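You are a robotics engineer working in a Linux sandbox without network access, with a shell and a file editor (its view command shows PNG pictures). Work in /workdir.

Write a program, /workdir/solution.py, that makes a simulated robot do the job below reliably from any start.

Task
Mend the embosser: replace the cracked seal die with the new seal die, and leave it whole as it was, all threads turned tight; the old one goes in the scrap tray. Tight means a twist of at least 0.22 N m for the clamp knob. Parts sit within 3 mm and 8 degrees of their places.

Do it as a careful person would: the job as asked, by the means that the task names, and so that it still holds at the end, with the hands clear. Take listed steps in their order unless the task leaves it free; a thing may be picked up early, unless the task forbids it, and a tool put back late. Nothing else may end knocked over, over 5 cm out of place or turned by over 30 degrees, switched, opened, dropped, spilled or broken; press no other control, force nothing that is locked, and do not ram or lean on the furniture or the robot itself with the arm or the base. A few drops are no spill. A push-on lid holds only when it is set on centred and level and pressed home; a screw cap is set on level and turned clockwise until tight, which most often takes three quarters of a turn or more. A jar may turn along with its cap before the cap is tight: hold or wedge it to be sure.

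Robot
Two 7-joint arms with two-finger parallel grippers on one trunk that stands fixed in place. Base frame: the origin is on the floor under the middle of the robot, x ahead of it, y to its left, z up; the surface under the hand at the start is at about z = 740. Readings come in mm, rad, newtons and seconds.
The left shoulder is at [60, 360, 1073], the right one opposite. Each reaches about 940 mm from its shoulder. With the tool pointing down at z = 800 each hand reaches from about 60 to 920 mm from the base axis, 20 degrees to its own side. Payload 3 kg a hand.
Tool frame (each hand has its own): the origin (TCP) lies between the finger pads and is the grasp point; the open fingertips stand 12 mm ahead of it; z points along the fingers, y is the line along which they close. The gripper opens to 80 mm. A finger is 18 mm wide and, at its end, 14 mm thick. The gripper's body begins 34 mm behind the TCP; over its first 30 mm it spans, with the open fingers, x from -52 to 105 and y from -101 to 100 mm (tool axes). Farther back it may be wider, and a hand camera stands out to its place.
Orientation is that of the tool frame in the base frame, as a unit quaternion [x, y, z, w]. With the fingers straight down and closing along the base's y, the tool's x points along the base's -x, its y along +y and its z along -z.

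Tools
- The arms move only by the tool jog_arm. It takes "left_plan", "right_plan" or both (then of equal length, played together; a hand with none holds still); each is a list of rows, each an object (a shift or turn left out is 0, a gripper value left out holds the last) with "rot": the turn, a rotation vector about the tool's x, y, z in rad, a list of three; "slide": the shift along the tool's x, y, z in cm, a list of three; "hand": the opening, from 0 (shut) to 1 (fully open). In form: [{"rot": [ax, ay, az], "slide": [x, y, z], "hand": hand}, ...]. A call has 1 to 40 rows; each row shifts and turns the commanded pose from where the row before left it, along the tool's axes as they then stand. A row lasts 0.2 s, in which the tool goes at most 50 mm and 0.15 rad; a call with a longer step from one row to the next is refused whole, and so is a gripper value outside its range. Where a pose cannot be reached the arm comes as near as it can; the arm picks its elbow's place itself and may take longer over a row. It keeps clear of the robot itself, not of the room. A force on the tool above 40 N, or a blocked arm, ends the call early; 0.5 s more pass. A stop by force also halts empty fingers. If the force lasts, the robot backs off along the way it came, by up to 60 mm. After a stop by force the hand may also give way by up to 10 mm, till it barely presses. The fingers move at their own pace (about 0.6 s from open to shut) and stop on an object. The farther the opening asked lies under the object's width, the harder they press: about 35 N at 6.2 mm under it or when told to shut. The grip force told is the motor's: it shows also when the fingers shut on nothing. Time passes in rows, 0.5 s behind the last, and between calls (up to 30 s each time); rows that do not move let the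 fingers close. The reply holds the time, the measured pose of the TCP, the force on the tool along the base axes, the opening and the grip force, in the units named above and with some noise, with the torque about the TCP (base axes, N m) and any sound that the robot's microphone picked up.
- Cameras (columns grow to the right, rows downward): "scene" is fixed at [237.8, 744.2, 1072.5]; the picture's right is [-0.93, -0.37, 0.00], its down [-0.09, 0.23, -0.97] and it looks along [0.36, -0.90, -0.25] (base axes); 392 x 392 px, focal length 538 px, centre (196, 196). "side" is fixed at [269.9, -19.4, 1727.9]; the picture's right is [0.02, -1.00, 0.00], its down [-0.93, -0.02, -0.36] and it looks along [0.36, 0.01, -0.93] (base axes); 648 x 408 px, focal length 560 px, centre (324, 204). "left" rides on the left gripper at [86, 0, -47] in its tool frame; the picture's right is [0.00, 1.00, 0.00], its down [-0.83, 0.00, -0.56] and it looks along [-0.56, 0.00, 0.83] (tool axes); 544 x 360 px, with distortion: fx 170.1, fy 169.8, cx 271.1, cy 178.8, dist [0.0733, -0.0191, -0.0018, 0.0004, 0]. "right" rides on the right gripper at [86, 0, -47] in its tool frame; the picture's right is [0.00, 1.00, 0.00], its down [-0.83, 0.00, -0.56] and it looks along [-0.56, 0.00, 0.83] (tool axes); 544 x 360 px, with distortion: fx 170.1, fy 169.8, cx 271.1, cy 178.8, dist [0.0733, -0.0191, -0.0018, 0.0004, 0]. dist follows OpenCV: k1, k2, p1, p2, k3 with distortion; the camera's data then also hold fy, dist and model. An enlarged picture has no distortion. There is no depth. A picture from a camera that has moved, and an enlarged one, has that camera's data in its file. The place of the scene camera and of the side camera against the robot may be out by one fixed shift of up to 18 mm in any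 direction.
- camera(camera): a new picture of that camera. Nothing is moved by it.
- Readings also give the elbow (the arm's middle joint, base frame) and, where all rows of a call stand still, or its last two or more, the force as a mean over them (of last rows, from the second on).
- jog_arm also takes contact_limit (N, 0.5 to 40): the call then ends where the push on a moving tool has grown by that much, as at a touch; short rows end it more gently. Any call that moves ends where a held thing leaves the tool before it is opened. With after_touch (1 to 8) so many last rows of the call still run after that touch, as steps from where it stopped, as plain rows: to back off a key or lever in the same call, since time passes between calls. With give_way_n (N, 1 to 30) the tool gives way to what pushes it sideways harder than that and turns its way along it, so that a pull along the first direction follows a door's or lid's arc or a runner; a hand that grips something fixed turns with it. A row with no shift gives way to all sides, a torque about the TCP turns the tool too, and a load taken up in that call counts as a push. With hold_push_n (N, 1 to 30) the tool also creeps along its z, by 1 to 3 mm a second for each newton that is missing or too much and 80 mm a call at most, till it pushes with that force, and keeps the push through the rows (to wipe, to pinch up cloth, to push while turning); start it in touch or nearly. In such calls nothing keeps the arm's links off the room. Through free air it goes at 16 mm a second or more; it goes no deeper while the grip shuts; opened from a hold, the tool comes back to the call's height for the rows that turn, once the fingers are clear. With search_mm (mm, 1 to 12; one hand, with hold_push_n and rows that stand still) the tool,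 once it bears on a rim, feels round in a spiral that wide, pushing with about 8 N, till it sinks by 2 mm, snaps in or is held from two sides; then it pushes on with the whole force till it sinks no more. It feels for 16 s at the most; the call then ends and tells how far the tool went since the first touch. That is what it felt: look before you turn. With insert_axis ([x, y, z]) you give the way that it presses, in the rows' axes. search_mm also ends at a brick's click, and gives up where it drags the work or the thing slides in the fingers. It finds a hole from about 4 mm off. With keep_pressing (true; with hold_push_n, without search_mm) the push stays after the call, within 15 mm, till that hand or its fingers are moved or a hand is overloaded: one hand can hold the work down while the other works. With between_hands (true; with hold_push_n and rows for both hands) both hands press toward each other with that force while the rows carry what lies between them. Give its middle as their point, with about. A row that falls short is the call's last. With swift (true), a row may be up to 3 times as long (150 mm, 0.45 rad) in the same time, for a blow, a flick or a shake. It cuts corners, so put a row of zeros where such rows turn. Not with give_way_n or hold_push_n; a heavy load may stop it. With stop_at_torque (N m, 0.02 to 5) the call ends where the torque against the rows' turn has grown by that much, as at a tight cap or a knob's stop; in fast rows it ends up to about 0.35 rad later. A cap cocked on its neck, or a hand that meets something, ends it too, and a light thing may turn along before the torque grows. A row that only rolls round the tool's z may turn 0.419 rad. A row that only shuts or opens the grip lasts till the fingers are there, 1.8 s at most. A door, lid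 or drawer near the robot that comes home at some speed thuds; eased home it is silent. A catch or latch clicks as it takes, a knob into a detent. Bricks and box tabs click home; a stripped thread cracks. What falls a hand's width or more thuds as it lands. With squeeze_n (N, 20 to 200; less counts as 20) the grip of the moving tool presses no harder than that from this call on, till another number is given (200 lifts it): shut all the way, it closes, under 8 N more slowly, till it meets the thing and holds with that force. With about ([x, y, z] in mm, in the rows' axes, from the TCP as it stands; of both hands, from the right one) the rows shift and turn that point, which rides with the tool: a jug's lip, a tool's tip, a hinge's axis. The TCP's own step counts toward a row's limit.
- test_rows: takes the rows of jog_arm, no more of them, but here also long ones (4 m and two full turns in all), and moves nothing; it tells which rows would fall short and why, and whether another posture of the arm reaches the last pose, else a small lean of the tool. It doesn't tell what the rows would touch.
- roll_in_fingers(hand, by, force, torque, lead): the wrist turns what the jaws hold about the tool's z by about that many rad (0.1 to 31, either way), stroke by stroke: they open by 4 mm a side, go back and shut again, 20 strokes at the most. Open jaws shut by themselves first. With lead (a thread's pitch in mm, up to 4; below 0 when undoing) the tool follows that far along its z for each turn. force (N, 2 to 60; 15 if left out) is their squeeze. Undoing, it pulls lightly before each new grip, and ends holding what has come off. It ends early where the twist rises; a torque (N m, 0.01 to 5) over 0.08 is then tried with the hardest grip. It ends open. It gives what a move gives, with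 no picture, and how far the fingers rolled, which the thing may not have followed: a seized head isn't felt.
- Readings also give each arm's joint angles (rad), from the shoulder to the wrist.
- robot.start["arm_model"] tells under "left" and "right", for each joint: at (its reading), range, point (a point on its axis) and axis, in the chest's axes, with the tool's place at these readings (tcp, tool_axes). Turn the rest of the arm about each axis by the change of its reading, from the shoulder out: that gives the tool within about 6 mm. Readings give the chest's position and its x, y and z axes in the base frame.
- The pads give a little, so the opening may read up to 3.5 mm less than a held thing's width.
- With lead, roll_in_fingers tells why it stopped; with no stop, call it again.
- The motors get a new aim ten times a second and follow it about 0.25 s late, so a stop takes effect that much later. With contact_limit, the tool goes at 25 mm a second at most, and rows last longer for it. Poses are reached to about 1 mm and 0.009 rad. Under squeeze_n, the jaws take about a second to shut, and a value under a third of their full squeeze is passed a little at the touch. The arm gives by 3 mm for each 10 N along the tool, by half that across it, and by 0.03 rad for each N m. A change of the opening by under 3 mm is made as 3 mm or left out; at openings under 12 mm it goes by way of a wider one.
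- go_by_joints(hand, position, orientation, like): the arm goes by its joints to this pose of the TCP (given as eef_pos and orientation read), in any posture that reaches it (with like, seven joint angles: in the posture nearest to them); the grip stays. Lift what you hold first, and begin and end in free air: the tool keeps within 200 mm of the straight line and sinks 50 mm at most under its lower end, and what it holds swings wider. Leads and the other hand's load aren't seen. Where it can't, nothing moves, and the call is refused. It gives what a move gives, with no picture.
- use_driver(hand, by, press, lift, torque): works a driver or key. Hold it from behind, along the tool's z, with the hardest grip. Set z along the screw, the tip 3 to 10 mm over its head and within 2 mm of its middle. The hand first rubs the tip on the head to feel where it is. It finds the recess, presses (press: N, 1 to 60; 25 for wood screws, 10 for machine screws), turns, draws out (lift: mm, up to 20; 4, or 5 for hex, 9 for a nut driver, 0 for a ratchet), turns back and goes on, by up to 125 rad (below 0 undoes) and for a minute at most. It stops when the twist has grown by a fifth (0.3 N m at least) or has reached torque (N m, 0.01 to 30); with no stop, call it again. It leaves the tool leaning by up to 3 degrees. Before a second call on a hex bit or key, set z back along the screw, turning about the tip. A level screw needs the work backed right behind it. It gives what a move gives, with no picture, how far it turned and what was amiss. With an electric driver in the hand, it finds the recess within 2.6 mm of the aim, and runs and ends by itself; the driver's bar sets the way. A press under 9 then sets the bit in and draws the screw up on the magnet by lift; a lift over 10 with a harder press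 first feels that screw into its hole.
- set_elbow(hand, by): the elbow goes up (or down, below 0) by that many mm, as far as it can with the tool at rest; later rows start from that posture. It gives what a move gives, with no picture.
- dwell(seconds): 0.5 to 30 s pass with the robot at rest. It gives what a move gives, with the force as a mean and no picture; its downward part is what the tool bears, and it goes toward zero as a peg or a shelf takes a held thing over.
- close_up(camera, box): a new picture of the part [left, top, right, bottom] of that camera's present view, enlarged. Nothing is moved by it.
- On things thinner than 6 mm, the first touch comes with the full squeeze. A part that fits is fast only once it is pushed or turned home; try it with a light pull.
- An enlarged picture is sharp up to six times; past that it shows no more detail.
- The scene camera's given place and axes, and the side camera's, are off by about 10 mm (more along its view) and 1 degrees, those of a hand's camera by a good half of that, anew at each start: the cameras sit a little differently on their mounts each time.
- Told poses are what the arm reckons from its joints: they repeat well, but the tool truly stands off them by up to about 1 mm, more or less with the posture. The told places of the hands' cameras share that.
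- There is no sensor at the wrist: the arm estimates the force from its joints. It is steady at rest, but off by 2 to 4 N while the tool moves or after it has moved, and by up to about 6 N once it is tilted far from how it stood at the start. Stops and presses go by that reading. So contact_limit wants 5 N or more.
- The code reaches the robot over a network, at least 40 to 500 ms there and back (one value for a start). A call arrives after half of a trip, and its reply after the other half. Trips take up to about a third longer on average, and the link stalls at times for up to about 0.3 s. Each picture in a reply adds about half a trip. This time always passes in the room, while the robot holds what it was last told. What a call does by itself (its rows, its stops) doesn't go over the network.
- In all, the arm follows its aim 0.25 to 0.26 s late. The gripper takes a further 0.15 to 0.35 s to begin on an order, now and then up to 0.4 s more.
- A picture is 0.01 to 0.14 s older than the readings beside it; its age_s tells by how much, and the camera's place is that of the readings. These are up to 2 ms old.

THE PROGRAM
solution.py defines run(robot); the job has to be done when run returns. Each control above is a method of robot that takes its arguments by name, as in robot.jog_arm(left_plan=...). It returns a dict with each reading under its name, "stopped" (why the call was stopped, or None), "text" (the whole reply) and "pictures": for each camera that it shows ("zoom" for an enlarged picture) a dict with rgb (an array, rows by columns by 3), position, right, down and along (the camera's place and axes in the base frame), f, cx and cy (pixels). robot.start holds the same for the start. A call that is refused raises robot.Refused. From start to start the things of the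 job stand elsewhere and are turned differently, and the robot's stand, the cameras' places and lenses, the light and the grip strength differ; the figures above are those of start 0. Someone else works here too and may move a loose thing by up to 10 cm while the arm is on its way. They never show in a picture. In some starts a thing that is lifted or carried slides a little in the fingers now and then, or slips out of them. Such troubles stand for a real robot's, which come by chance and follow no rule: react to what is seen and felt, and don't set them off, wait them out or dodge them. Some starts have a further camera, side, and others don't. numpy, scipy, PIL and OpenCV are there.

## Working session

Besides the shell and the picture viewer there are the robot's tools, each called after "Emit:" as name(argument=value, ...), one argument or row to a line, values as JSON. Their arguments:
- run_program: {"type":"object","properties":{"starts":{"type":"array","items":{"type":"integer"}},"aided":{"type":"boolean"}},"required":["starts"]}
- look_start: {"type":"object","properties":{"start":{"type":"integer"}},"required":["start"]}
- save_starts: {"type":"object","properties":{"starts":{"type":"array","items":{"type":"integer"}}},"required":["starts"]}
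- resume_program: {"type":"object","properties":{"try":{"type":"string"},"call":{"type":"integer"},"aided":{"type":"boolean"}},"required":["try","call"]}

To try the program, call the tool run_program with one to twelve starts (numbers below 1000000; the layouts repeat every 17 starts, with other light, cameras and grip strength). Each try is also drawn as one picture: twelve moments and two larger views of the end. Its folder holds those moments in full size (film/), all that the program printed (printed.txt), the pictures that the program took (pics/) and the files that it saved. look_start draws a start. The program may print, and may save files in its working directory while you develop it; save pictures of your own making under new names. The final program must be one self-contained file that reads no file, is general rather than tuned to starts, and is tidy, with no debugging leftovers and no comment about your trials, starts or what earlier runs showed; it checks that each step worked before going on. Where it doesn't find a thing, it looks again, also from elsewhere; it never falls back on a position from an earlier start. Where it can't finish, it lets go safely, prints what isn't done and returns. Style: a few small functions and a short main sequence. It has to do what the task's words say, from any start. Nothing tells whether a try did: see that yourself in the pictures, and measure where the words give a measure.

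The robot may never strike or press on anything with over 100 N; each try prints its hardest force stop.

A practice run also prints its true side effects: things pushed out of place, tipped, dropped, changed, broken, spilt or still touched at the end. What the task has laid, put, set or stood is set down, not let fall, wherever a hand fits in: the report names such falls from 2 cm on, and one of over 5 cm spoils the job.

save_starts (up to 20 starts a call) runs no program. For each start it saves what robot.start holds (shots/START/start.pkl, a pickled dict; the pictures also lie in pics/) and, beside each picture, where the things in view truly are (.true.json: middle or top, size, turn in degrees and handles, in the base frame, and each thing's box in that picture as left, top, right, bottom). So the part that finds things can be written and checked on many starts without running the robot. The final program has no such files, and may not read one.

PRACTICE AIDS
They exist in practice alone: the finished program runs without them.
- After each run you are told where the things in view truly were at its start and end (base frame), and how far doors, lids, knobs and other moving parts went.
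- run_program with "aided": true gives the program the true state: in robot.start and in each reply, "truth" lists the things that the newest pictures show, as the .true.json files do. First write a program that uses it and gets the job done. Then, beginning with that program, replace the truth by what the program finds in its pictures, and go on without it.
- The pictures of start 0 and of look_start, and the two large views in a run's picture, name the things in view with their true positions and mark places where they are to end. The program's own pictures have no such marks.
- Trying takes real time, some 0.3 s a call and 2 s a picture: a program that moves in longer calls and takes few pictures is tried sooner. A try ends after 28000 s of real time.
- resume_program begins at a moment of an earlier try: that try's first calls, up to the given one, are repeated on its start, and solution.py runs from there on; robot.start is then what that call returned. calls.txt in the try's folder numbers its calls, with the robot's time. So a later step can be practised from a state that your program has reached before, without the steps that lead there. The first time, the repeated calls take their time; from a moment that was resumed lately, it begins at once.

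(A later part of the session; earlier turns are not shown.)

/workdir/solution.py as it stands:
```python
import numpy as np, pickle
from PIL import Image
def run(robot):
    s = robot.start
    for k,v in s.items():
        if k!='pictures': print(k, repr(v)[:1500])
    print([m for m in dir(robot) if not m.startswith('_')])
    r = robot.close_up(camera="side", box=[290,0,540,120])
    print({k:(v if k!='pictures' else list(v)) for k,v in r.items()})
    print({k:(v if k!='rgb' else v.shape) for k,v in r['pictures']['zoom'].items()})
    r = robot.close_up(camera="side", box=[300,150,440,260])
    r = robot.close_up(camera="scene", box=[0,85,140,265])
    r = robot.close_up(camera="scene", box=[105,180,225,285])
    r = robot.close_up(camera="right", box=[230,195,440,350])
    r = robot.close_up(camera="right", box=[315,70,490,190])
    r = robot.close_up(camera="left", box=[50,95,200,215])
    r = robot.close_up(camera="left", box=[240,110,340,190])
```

View /tmp/m_side.png

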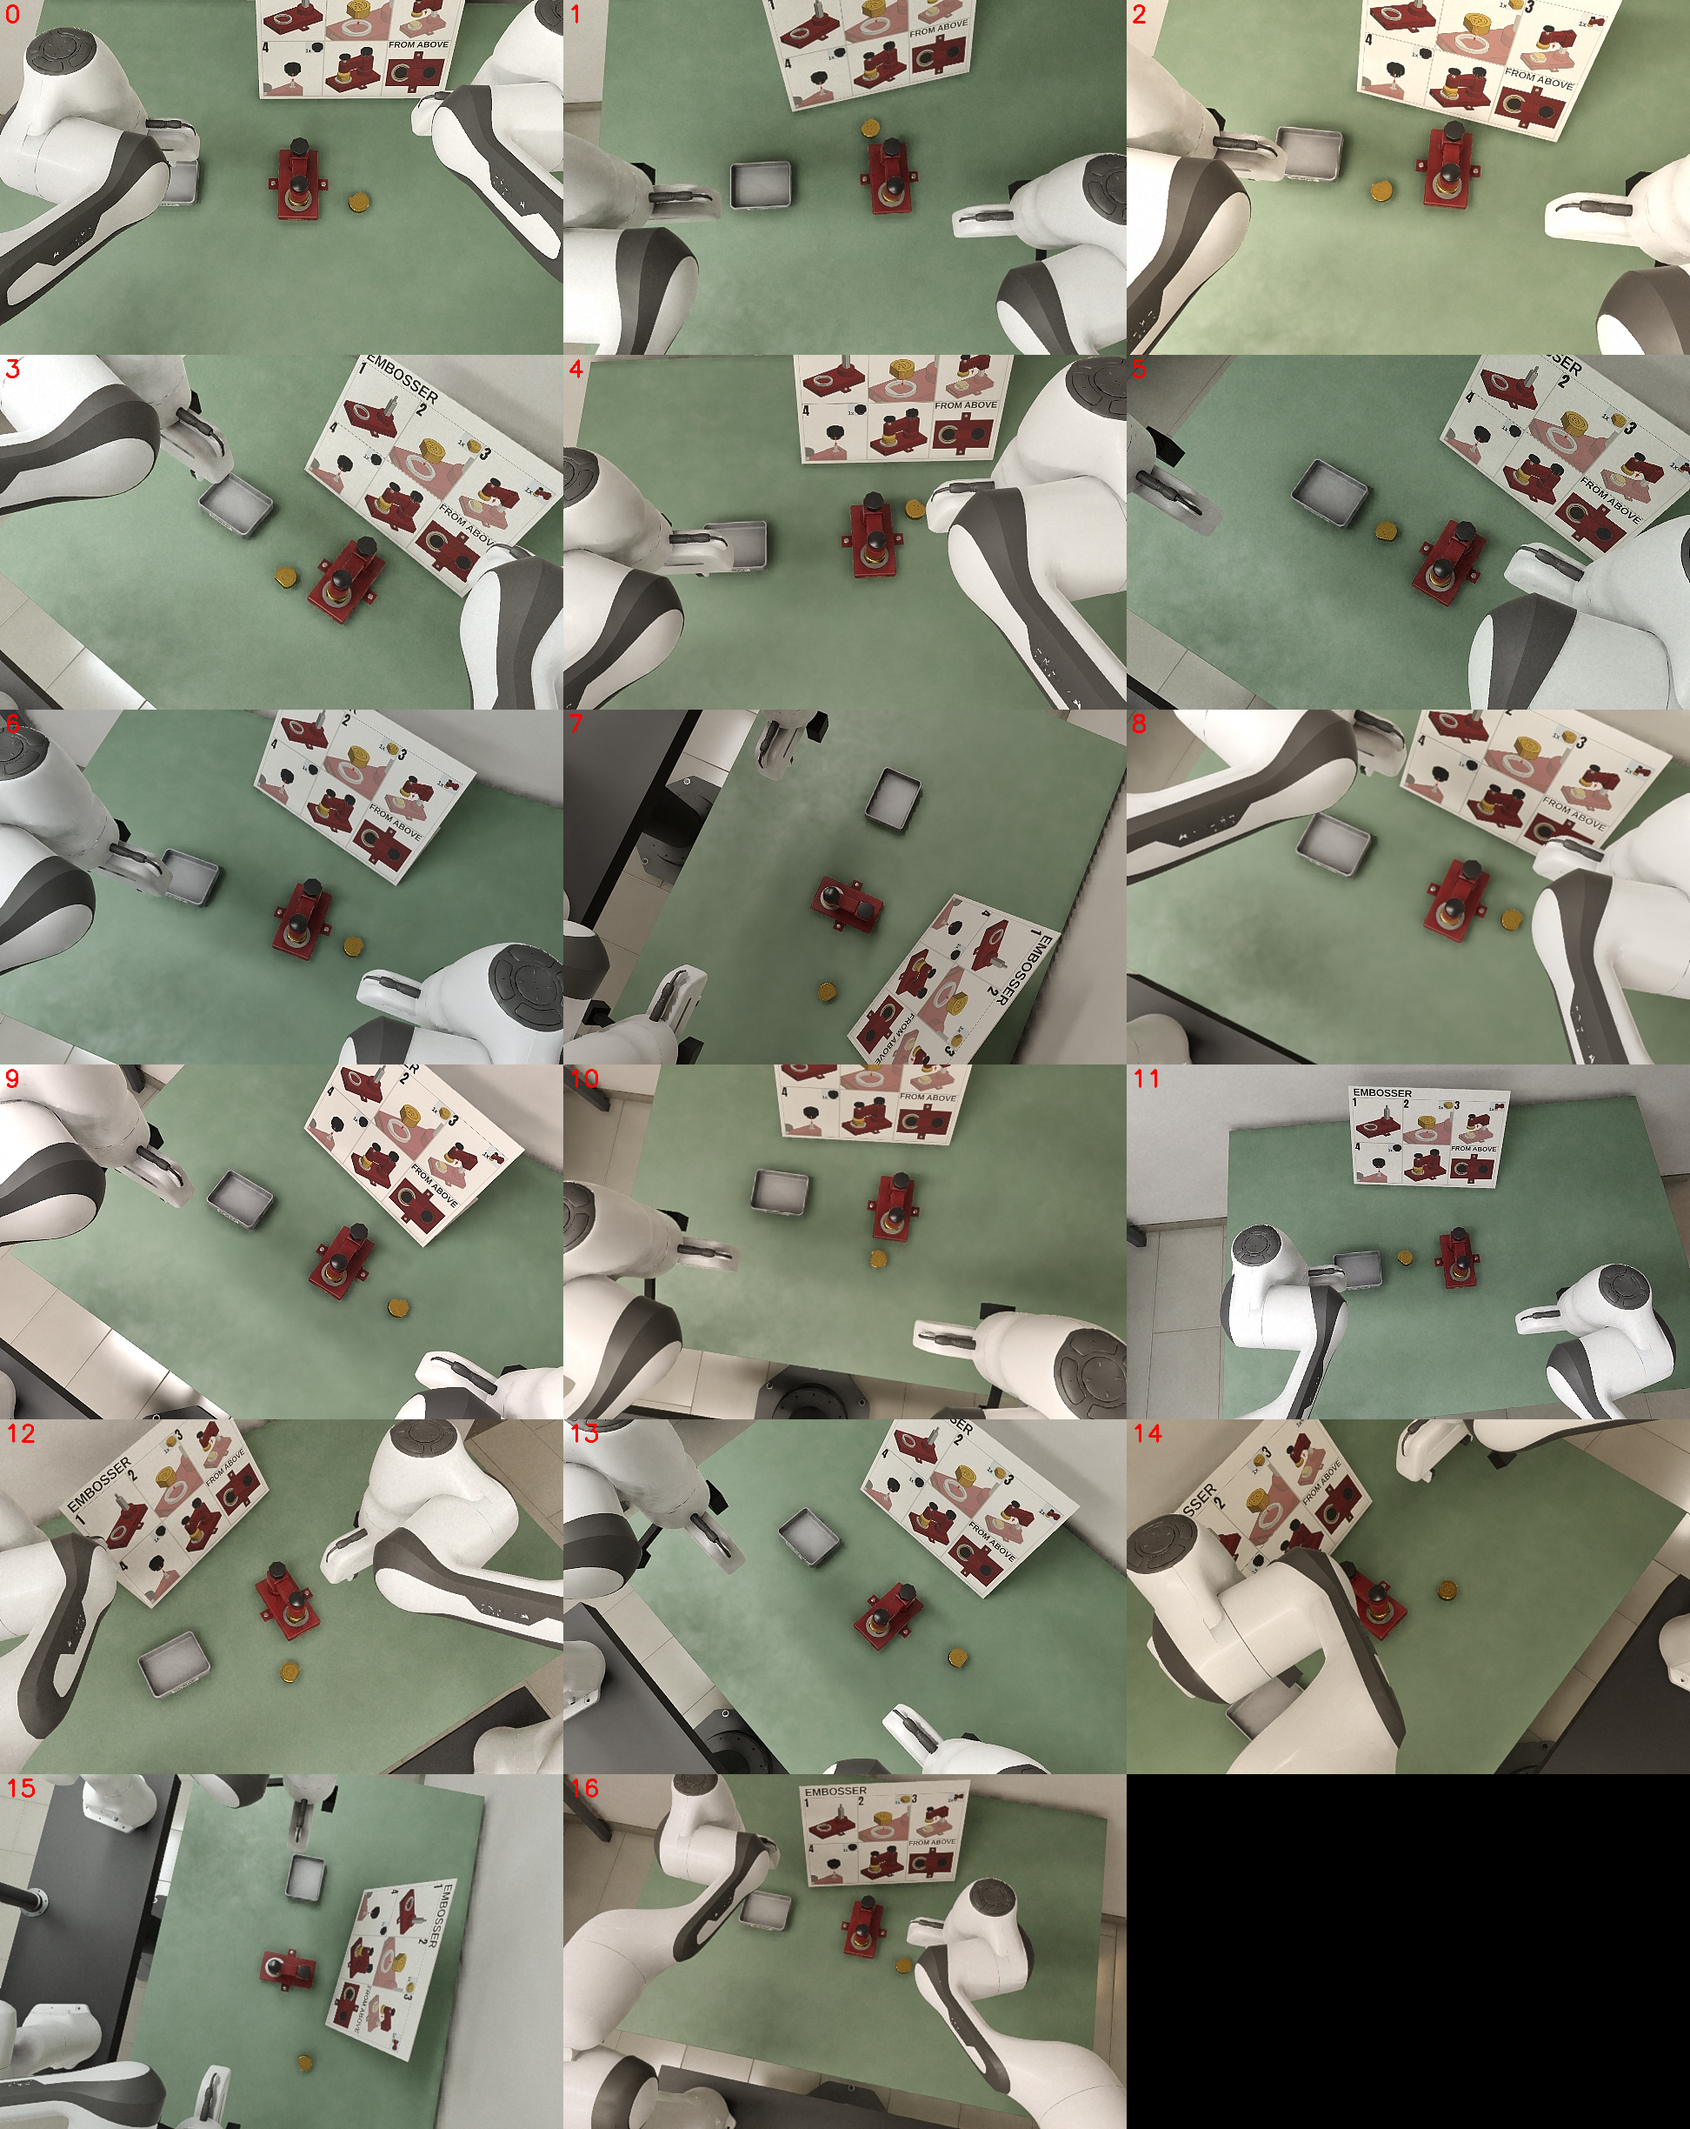

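View /tmp/m_right.png

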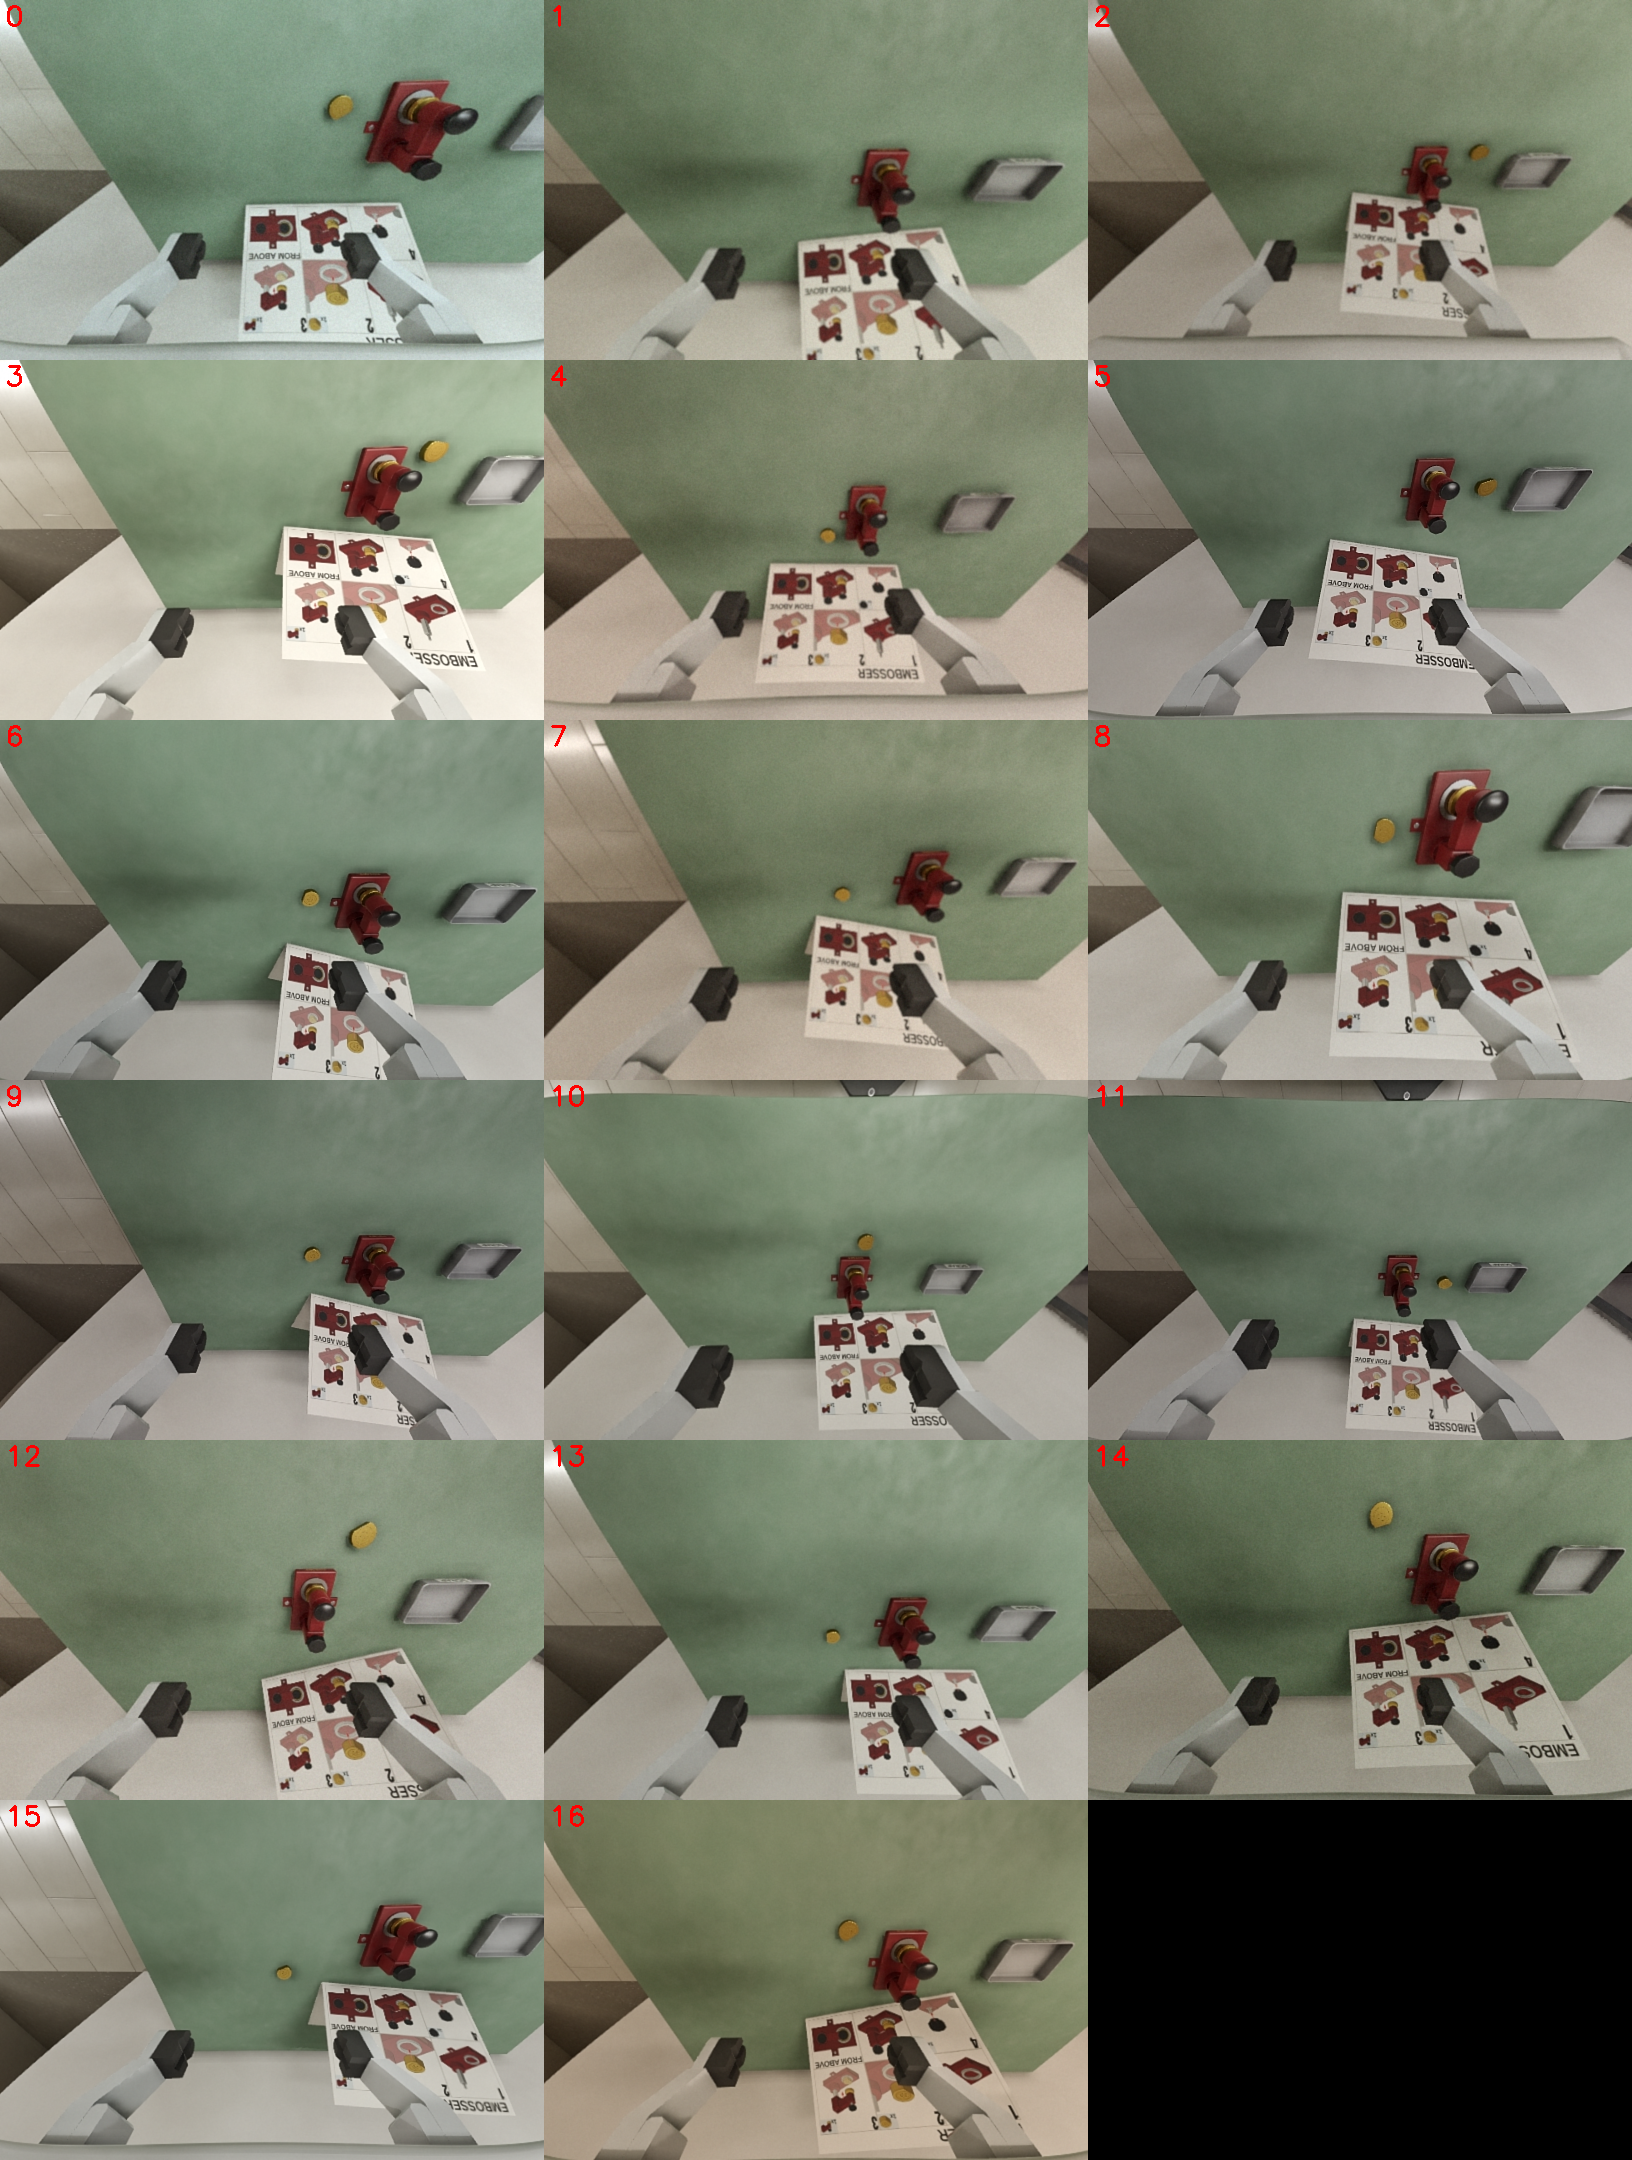

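```bash
mkdir -p /workdir/dev; cd /workdir; cat > dev/lib0.py <<'EOF'
import numpy as np, pickle, time, cv2
from scipy.spatial.transform import Rotation as Rot
DOWN = np.diag([-1.0, 1.0, -1.0])
def Rz(a): return Rot.from_rotvec([0,0,a]).as_matrix()
def down(yaw=0.0, tilt=0.0): return Rz(yaw) @ DOWN @ Rot.from_rotvec([0,tilt,0]).as_matrix()
class Bot:
    def __init__(s, robot):
        s.r=robot; s.last=dict(robot.start); s.n=0; s.shots=[]
    def call(s, name, show=True, **kw):
        r=getattr(s.r,name)(**kw); s.n+=1
        for k,v in r.items():
            if k.startswith(('left_','right_','time')): s.last[k]=v
        if 'truth' in r: s.last['truth']=r['truth']
        if show:
            h='left' if ('left_plan' in kw or kw.get('hand')=='left') else 'right'
            extra=[l for l in r['text'].split('\n') if not l.startswith(('left_','right_','chest','time_s'))]
            if h+'_eef_pos' in r:
                print(s.n,name,'t',r.get('time_s'),h,r[h+'_eef_pos'],'yaw %.1f'%np.degrees(s.yaw(h)),'F',r[h+'_contact_force'],'M',r[h+'_moment'],'op',r[h+'_opening'],r[h+'_grip_force'],'q7',r[h+'_joint angles'][6],'stop',r['stopped'],extra,list(r.get('pictures',[])))
            else: print(s.n,name,r['text'])
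        return r
    def pose(s,h): return np.array(s.last[h+'_eef_pos'],float), Rot.from_quat(s.last[h+'_orientation']).as_matrix()
    def yaw(s,h):
        R=s.pose(h)[1]; return np.arctan2(-R[0,1],R[1,1])
    def rows(s,h,p,R=None,step=40,turn=0.14,hand=None):
        p0,R0=s.pose(h)
        if R is None: R=R0
        p=np.array(p,float); rv=Rot.from_matrix(R0.T@R).as_rotvec()
        n=int(max(1,np.ceil(np.linalg.norm(p-p0)/step),np.ceil(np.linalg.norm(rv)/turn)))
        out=[]
        for k in range(n):
            Rk=R0@Rot.from_rotvec(rv*k/n).as_matrix()
            row={'rot':(rv/n).tolist(),'slide':(Rk.T@(p-p0)/n/10).tolist()}
            if hand is not None: row['hand']=hand
            out.append(row)
        return out
    def move(s,h,p,R=None,step=40,turn=0.14,hand=None,**kw):
        rows=s.rows(h,p,R,step,turn,hand)
        return s.call('jog_arm',**{h+'_plan':rows},**kw)
    def grip(s,h,mm,n=1,**kw):
        return s.call('jog_arm',**{h+'_plan':[{'hand':mm/80}]*n},**kw)
    def shot(s,h,box=None,tag=''):
        if box is None: p=s.call('camera',show=False,camera=h)['pictures'][h]
        else: p=s.call('close_up',show=False,camera=h,box=box)['pictures']['zoom']
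        p=dict(p); p['cam']=h; p['tag']=tag; p['truth']=s.last.get('truth')
        if h in('left','right'): p['tcp'],p['R']=s.pose(h); p['opening']=s.last[h+'_opening']
        s.shots.append(p); pickle.dump(s.shots,open('shots.pkl','wb')); return p
    def true(s,name):
        for t in s.last['truth']:
            if t['name']==name and 'centre' in t: return t
EOF
cat > dev/e1.py <<'EOF'
def run(robot):
    b=Bot(robot)
    k=np.array(b.true('clamp knob')['centre']); print(k)
    h='right'
    r=b.move(h,k+[-40,0,100],down()); print(r['text'])
    b.shot(h); b.shot(h,[170,90,370,222])
    b.move(h,k+[-40,0,100],down(np.pi/2)); b.shot(h); b.shot(h,[170,90,370,222])
    b.move(h,k+[-40,0,100],down(0));
    b.move(h,k+[-40,0,100],down(-np.pi/2)); b.shot(h); b.shot(h,[170,90,370,222])
    b.move(h,k+[0,0,60],down(0),hand=0.7); b.shot(h)
    b.move(h,k+[0,0,9],down(0),step=15); b.shot(h)
    r=b.call('roll_in_fingers',hand=h,by=-20,lead=-2.0,force=30); print(r['text'])
    b.shot(h); print(b.last['truth'])
    b.shot('scene',[105,170,225,285])
EOF
cat dev/lib0.py dev/e1.py > solution.py
```

```text
(no output)
```

Emit:
run_program(
  starts=[0],
  aided=true,
)

```text
start 0: the program ran to its end; ended at 90 s after 17 calls; force stops 0; side effects: none; picture: runs/003_start0/film.png
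truly, at the start (base frame, mm): seal die middle [587.0, -179.0, 748.0], turned 122.0 degrees; embosser head middle [630.0, -50.0, 806.0], turned -90.0 degrees; clamp knob middle [670.0, -50.0, 842.0], turned -90.0 degrees; cracked seal die middle [592.0, -50.0, 768.0], turned -90.0 degrees; scrap tray top [625.0, 230.0, 744.0], turned -90.0 degrees; scrap tray middle [625.0, 230.0, 754.0], turned -90.0 degrees; embosser plunger middle [590.0, -50.0, 815.0], slid to -0.0 (shut 0.0, open 4.0); leaflet middle [938.0, -167.0, 873.0], turned -89.0 degrees
truly, at the end (base frame, mm): seal die middle [587.0, -179.0, 748.0], turned 122.0 degrees; embosser head middle [630.0, -50.0, 806.0], turned -90.0 degrees; clamp knob middle [670.0, -50.0, 845.0], turned 150.0 degrees; cracked seal die middle [592.0, -50.0, 768.0], turned -90.0 degrees; scrap tray top [625.0, 230.0, 744.0], turned -90.0 degrees; embosser plunger middle [590.0, -50.0, 815.0], slid to -0.0 (shut 0.0, open 4.0); leaflet middle [938.0, -167.0, 873.0], turned -89.0 degrees; scrap tray middle [625.0, 230.0, 754.0], turned -90.0 degrees
truly, parts that move: embosser plunger slides from 0 (shut) to 4 (open) mm: -0 at the start, -0 to -0 on the way, -0 at the end
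.0, 902.5] yaw 0.2 F [1.2, 2.0, -0.5] M [-0.48, 0.12, -0.04] op 56.1 0.0 q7 0.541 stop None ["right joints allow a turn about the tool's z of: [2.094, -4.538]"] []
13 jog_arm t 17.4 right [669.7, -49.8, 850.8] yaw 0.0 F [0.8, 1.3, -1.8] M [-0.25, 0.04, -0.04] op 56.1 0.0 q7 0.546 stop None ["right joints allow a turn about the tool's z of: [2.094, -4.538]"] []
15 roll_in_fingers t 89.1 right [669.9, -50.3, 856.2] yaw -119.9 F [1.5, 0.3, -4.0] M [-0.18, 0.27, -0.04] op 57.4 0.1 q7 -3.323 stop None ['fingers rolled: -16.755', 'strokes: 6'] []
time_s: 89.1
left_eef_pos: [559.2, 202.2, 1032.9]
left_orientation: [0.0, 1.0, 0.0, 0.0]
left_contact_force: [-0.3, -0.1, 0.5]
left_mean force: [-0.28, -0.16, 0.43]
left_moment: [-0.08, 0.17, 0.05]
left_opening: 80.1
left_grip_force: 0.0
left_joint angles: [0.19, -0.03, 0.115, 2.208, 0.003, 0.963, 0.302]
left_elbow: [128.9, 337.0, 1390.9]
right_eef_pos: [669.9, -50.3, 856.2]
right_orientation: [0.866, 0.501, -0.002, 0.005]
right_contact_force: [1.5, 0.3, -4.0]
right_mean force: [1.52, 0.07, -4.14]
right_moment: [-0.18, 0.27, -0.04]
right_opening: 57.4
right_grip_force: 0.1
right_joint angles: [-0.154, 0.862, 0.77, 1.618, -0.714, 0.963, -3.323]
right_elbow: [344.1, -346.0, 1233.1]
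chest position: [-0.1, -0.0, 1073.1]
chest axes: [[1.0, 0.0, 0.0], [0.0, 1.0, 0.0], [0.0, 0.0, 1.0]]
fingers rolled: -16.755
strokes: 6
[{'name': 'seal die', 'centre': [587.0, -179.0, 748.0], 'size': [42.0, 37.0, 16.0], 'yaw': 122.0, 'tilt': 0, 'foot_top_z': [740.0, 756.0]}, {'name': 'embosser head', 'centre': [630.0, -50.0, 806.0], 'size': [36.0, 116.0, 52.0], 'yaw': -90.0, 'tilt': 1, 'foot_top_z': [779.0, 832.0]}, {'name': 'clamp knob', 'centre': [670.0, -50.0, 845.0], 'size': [38.0, 38.0, 24.0], 'yaw': 150.0, 'tilt': 0, 'foot_top_z': [833.0, 857.0]}, {'name': 'cracked seal die', 'centre': [592.0, -50.0, 768.0], 'size': [42.0, 37.0, 16.0], 'yaw': -90.0, 'tilt': 0, 'foot_top_z': [760.0, 776.0]}, {'name': 'scrap tray', 'top': [625.0, 230.0, 744.0], 'size': [120.0, 90.0], 'yaw': -90.0}, {'name': 'embosser plunger', 'centre': [590.0, -50.0, 815.0], 'handles': [[589.0, -50.0, 860.0]], 'moves': 'slides', 'axis': [0.01, 0.0, -1.0], 'now': -0.0, 'shut_open': [0.0, 4.0]}, {'name': 'leaflet', 'centre': [938.0, -167.0, 873.0], 'size': [420.0, 193.0, 265.0], 'yaw': -89.0, 'tilt': 0, 'foot_top_z': [740.0, 1005.0]}, {'name': 'scrap tray', 'centre': [625.0, 230.0, 754.0], 'size': [130.0, 100.0, 28.0], 'yaw': -90.0, 'tilt': 0, 'foot_top_z': [740.0, 768.0]}]
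```

```bash
cd /workdir; grep -v '^left_\|^right_\|^chest' runs/003_start0/printed.txt | cut -c1-330 | head -20; ls runs/003_start0 runs/003_start0/pics | tr '\n' ' '
cat > dev/mont.py <<'EOF'
import sys, numpy as np, cv2
from PIL import Image
def mont(ims, out, cols=3, scale=1.0):
    h=max(i.shape[0] for i in ims); w=max(i.shape[1] for i in ims)
    rows=(len(ims)+cols-1)//cols
    M=np.zeros((rows*h,cols*w,3),np.uint8)
    for k,i in enumerate(ims): M[k//cols*h:k//cols*h+i.shape[0],k%cols*w:k%cols*w+i.shape[1]]=i
    if scale!=1: M=cv2.resize(M,None,fx=scale,fy=scale,interpolation=cv2.INTER_AREA)
    Image.fromarray(M).save(out)
if __name__=='__main__':
    cols=int(sys.argv[1]); ims=[]
    for f in sys.argv[2:]:
        i=np.array(Image.open(f).convert('RGB')); cv2.putText(i,f.split('/')[-1][:-4],(3,14),0,0.5,(255,255,0),1); ims.append(i)
    mont(ims,'/tmp/m.png',cols)
EOF
python3 dev/mont.py 3 $(ls runs/003_start0/pics/0*.png | grep -v 000_)
```

```text
[670. -50. 842.]
1 jog_arm t 2.2 right [629.7, -49.3, 942.0] yaw -0.0 F [0.9, -0.3, -1.8] M [-0.08, 0.14, -0.1] op 80.1 0.0 q7 0.559 stop None ["right joints allow a turn about the tool's z of: [1.571, -4.712]"] []
time_s: 2.2
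right joints allow a turn about the tool's z of: [1.571, -4.712]
4 jog_arm t 5.7 right [630.1, -50.5, 941.8] yaw 90.4 F [1.3, 1.5, 0.1] M [-0.23, 0.14, -0.08] op 80.1 0.0 q7 -0.937 stop None ["right joints allow a turn about the tool's z of: [3.316, -3.142]"] []
7 jog_arm t 9.2 right [630.0, -50.5, 941.5] yaw -0.3 F [0.8, 0.9, -0.4] M [-0.13, 0.08, 0.1] op 80.1 0.0 q7 0.559 stop None ["right joints allow a turn about the tool's z of: [1.571, -4.712]"] []
8 jog_arm t 12.3 right [629.9, -50.8, 941.8] yaw -90.0 F [2.2, 2.2, 1.1] M [-0.47, 0.23, 0.06] op 80.1 0.1 q7 2.037 stop None ["right joints allow a turn about the tool's z of: [0.0, -6.283]"] []
11 jog_arm t 15.8 right [670.3, -50.0, 902.5] yaw 0.2 F [1.2, 2.0, -0.5] M [-0.48, 0.12, -0.04] op 56.1 0.0 q7 0.541 stop None ["right joints allow a turn about the tool's z of: [2.094, -4.538]"] []
13 jog_arm t 17.4 right [669.7, -49.8, 850.8] yaw 0.0 F [0.8, 1.3, -1.8] M [-0.25, 0.04, -0.04] op 56.1 0.0 q7 0.546 stop None ["right joints allow a turn about the tool's z of: [2.094, -4.538]"] []
15 roll_in_fingers t 89.1 right [669.9, -50.3, 856.2] yaw -119.9 F [1.5, 0.3, -4.0] M [-0.18, 0.27, -0.04] op 57.4 0.1 q7 -3.323 stop None ['fingers rolled: -16.755', 'strokes: 6'] []
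time_s: 89.1
fingers rolled: -16.755
strokes: 6
[{'name': 'seal die', 'centre': [587.0, -179.0, 748.0], 'size': [42.0, 37.0, 16.0], 'yaw': 122.0, 'tilt': 0, 'foot_top_z': [740.0, 756.0]}, {'name': 'embosser head', 'centre': [630.0, -50.0, 806.0], 'size': [36.0, 116.0, 52.0], 'yaw': -90.0, 'tilt': 1, 'foot_top_z': [779.0, 832.0]}, {'name': 'clamp knob', 'centre': [670.0, -50.0
runs/003_start0: calls.txt film film.png pics printed.txt shots.pkl solution.py  runs/003_start0/pics: 000_left.json 000_left.png 000_right.json 000_right.png 000_scene.json 000_scene.png 000_side.json 000_side.png 002_right.json 002_right.png 003_zoom.json 003_zoom.png 006_right.json 006_right.png 007_zoom.json 007_zoom.png 011_right.json 011_right.png 012_zoom.json 012_zoom.png 014_right.json 014_right.png 017_right.json 017_right.png 020_right.json 020_right.png 021_zoom.json 021_zoom.png 
```

View /tmp/m.png

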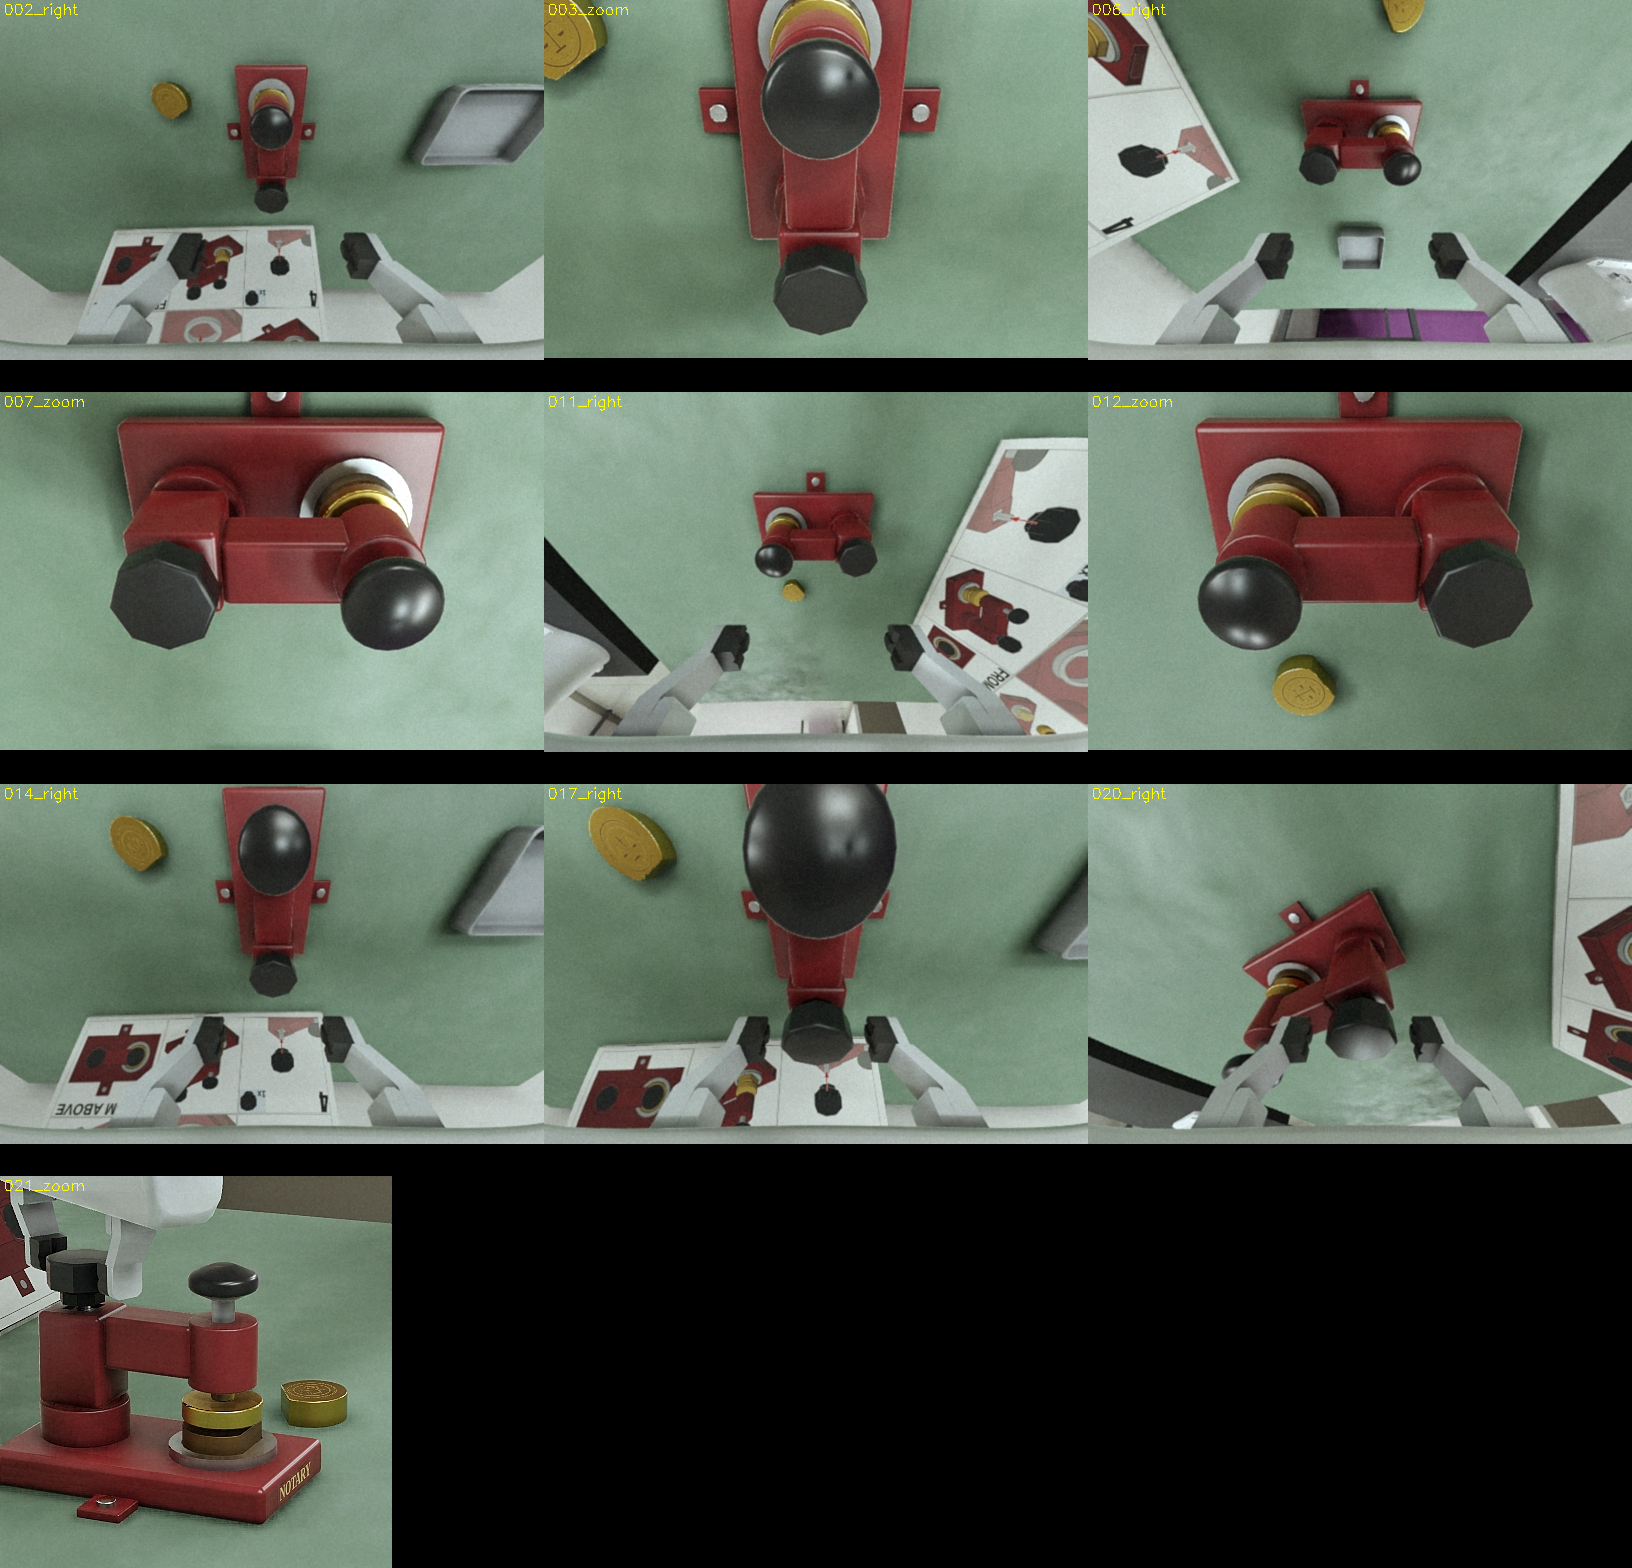

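```bash
cd /workdir; cat runs/003_start0/calls.txt | tail -4; cat > dev/e2.py <<'EOF'
def run(robot):
    b=Bot(robot)
    h='right'
    b.call('dwell',seconds=0.5)
    p,R=b.pose(h)
    b.move(h,[670,-50,853],R)
    for i in range(4):
        r=b.call('roll_in_fingers',hand=h,by=-20,lead=-1.25,force=30)
        b.shot('scene',[105,170,225,285]); print(b.true('clamp knob'))
        if b.last[h+'_grip_force']>3: break
    p,R=b.pose(h)
    b.move(h,p+[0,0,30],R,step=10)
    b.shot(h); b.shot('scene',[105,170,225,285]); print(b.true('clamp knob'))
    b.shot('scene',[110,175,160,225])
EOF
cat dev/lib0.py dev/e2.py > solution.py
```

```text
14 17.6 s camera
15 89.1 s roll_in_fingers
16 89.2 s camera
17 89.5 s close_up
```

Emit:
resume_program(
  try="runs/003_start0",
  call=15,
  aided=true,
)

```text
start 0: the program ran to its end; ended at 206 s after 10 calls; force stops 0; side effects: em knob is still touched; picture: runs/004_start0/film.png
truly, at the start (base frame, mm): seal die middle [587.0, -179.0, 748.0], turned 122.0 degrees; embosser head middle [630.0, -50.0, 806.0], turned -90.0 degrees; clamp knob middle [670.0, -50.0, 842.0], turned -90.0 degrees; cracked seal die middle [592.0, -50.0, 768.0], turned -90.0 degrees; scrap tray top [625.0, 230.0, 744.0], turned -90.0 degrees; scrap tray middle [625.0, 230.0, 754.0], turned -90.0 degrees; embosser plunger middle [590.0, -50.0, 815.0], slid to -0.0 (shut 0.0, open 4.0); leaflet middle [938.0, -167.0, 873.0], turned -89.0 degrees
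truly, at the end (base frame, mm): seal die middle [587.0, -179.0, 748.0], turned 122.0 degrees; embosser head middle [630.0, -50.0, 806.0], turned -90.0 degrees; clamp knob middle [670.0, -50.0, 885.0], turned -31.0 degrees; cracked seal die middle [592.0, -50.0, 768.0], turned -90.0 degrees; scrap tray top [625.0, 230.0, 744.0], turned -90.0 degrees; embosser plunger middle [590.0, -50.0, 815.0], slid to -0.0 (shut 0.0, open 4.0); leaflet middle [938.0, -167.0, 873.0], turned -89.0 degrees; scrap tray middle [625.0, 230.0, 754.0], turned -90.0 degrees
truly, parts that move: embosser plunger slides from 0 (shut) to 4 (open) mm: -0 at the start, -0 to -0 on the way, -0 at the end
1 dwell t 90.2 right [669.8, -50.3, 855.9] yaw -119.9 F [1.5, 0.2, -4.1] M [-0.17, 0.27, -0.04] op 57.4 0.0 q7 -3.323 stop None [] []
2 jog_arm t 91.1 right [669.8, -50.3, 853.7] yaw -119.9 F [0.4, 3.0, -1.2] M [-0.35, 0.14, 0.08] op 57.4 0.0 q7 -3.321 stop None ["right joints allow a turn about the tool's z of: [6.283, -0.349]"] []
3 roll_in_fingers t 155.6 right [669.8, -50.1, 856.1] yaw -119.3 F [1.4, 0.2, -1.3] M [-0.26, 0.3, -0.17] op 57.4 0.1 q7 -3.346 stop None ['fingers rolled: -12.566', 'strokes: 5'] []
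{'name': 'clamp knob', 'centre': [670.0, -50.0, 848.0], 'size': [38.0, 38.0, 24.0], 'yaw': 150.0, 'tilt': 0, 'foot_top_z': [836.0, 860.0]}
5 roll_in_fingers t 203.3 right [669.5, -50.4, 862.9] yaw -119.3 F [1.9, -0.7, -1.1] M [-0.04, 0.31, -0.15] op 37.4 27.5 q7 -3.356 stop it has come off its thread and is still held ['fingers rolled: -9.425', 'strokes: 4', 'stopped: it has come off its thread and is still held'] []
{'name': 'clamp knob', 'centre': [670.0, -50.0, 855.0], 'size': [38.0, 38.0, 24.0], 'yaw': -31.0, 'tilt': 0, 'foot_top_z': [843.0, 867.0]}
7 jog_arm t 204.7 right [669.7, -50.5, 893.4] yaw -119.3 F [1.6, 1.9, -1.8] M [-0.35, 0.29, -0.05] op 37.4 34.5 q7 -3.372 stop None ["right joints allow a turn about the tool's z of: [6.283, -0.349]"] []
{'name': 'clamp knob', 'centre': [670.0, -50.0, 885.0], 'size': [38.0, 38.0, 24.0], 'yaw': -31.0, 'tilt': 0, 'foot_top_z': [873.0, 897.0]}
```

```bash
cd /workdir; cat runs/004_start0/calls.txt | tail -11;  python3 dev/mont.py 3 $(ls runs/004_start0/pics/0*.png | grep -v 000_ | tail -3)
```

```text
15 89.1 s roll_in_fingers
16 90.2 s dwell
17 91.1 s jog_arm
18 155.6 s roll_in_fingers
19 155.8 s close_up
20 203.3 s roll_in_fingers
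21 203.4 s close_up
22 204.7 s jog_arm
23 204.9 s camera
24 205.2 s close_up
25 205.4 s close_up
```

View /tmp/m.png

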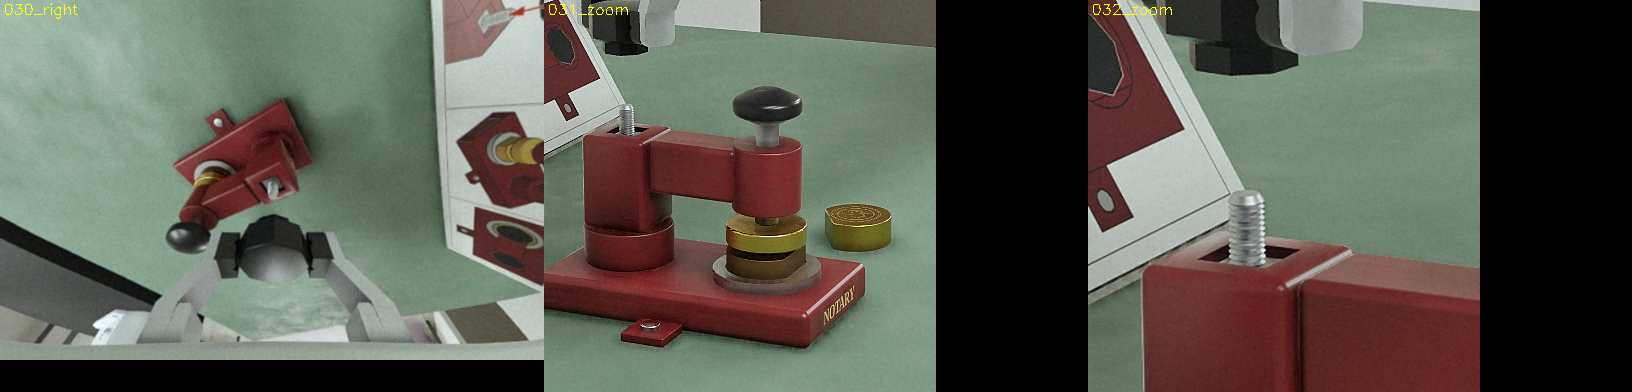

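```bash
cd /workdir; cat > dev/e3.py <<'EOF'
def run(robot):
    b=Bot(robot)
    h='right'
    b.call('dwell',seconds=0.5)
    b.move(h,[600,-260,893],down(0))
    b.move(h,[600,-260,770],down(0))
    b.move(h,[600,-260,752],down(0),step=4,contact_limit=6)
    b.grip(h,60)
    b.move(h,[600,-260,830],down(0)); b.shot(h,[200,110,344,205]); print(b.true('clamp knob'))
    b.move(h,[560,-300,950],down(0))
    h='left'
    b.move(h,[635,-50,900],down(0),hand=0.65)
    b.move(h,[635,-50,850],down(0),step=20)
    b.move(h,[635,-50,826],down(0),step=5,contact_limit=6)
    b.shot(h); b.shot('scene',[85,130,245,290])
    b.grip(h,0)
    b.call('dwell',seconds=0.5,show=False); print(b.last['left_contact_force'])
    b.move(h,[635,-50,846],down(0),step=4)
    b.move(h,[635,-50,905],down(0),step=10)
    b.call('dwell',seconds=0.5,show=False); print(b.last['left_contact_force'])
    b.shot(h); b.shot('scene',[85,130,245,290]); print(b.true('embosser head'))
    b.move(h,[480,200,905],down(0))
    b.shot('scene',[105,170,225,285])
    h='right'
    b.move(h,[660,-50,900],down(0),hand=1.0); b.shot(h); b.shot(h,[170,20,370,152])
    b.move(h,[630,-20,880],down(1.2)); b.shot(h,[170,60,370,192]);  print(b.true('embosser head'))
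EOF
cat dev/lib0.py dev/e3.py > solution.py
```

```text
(no output)
```

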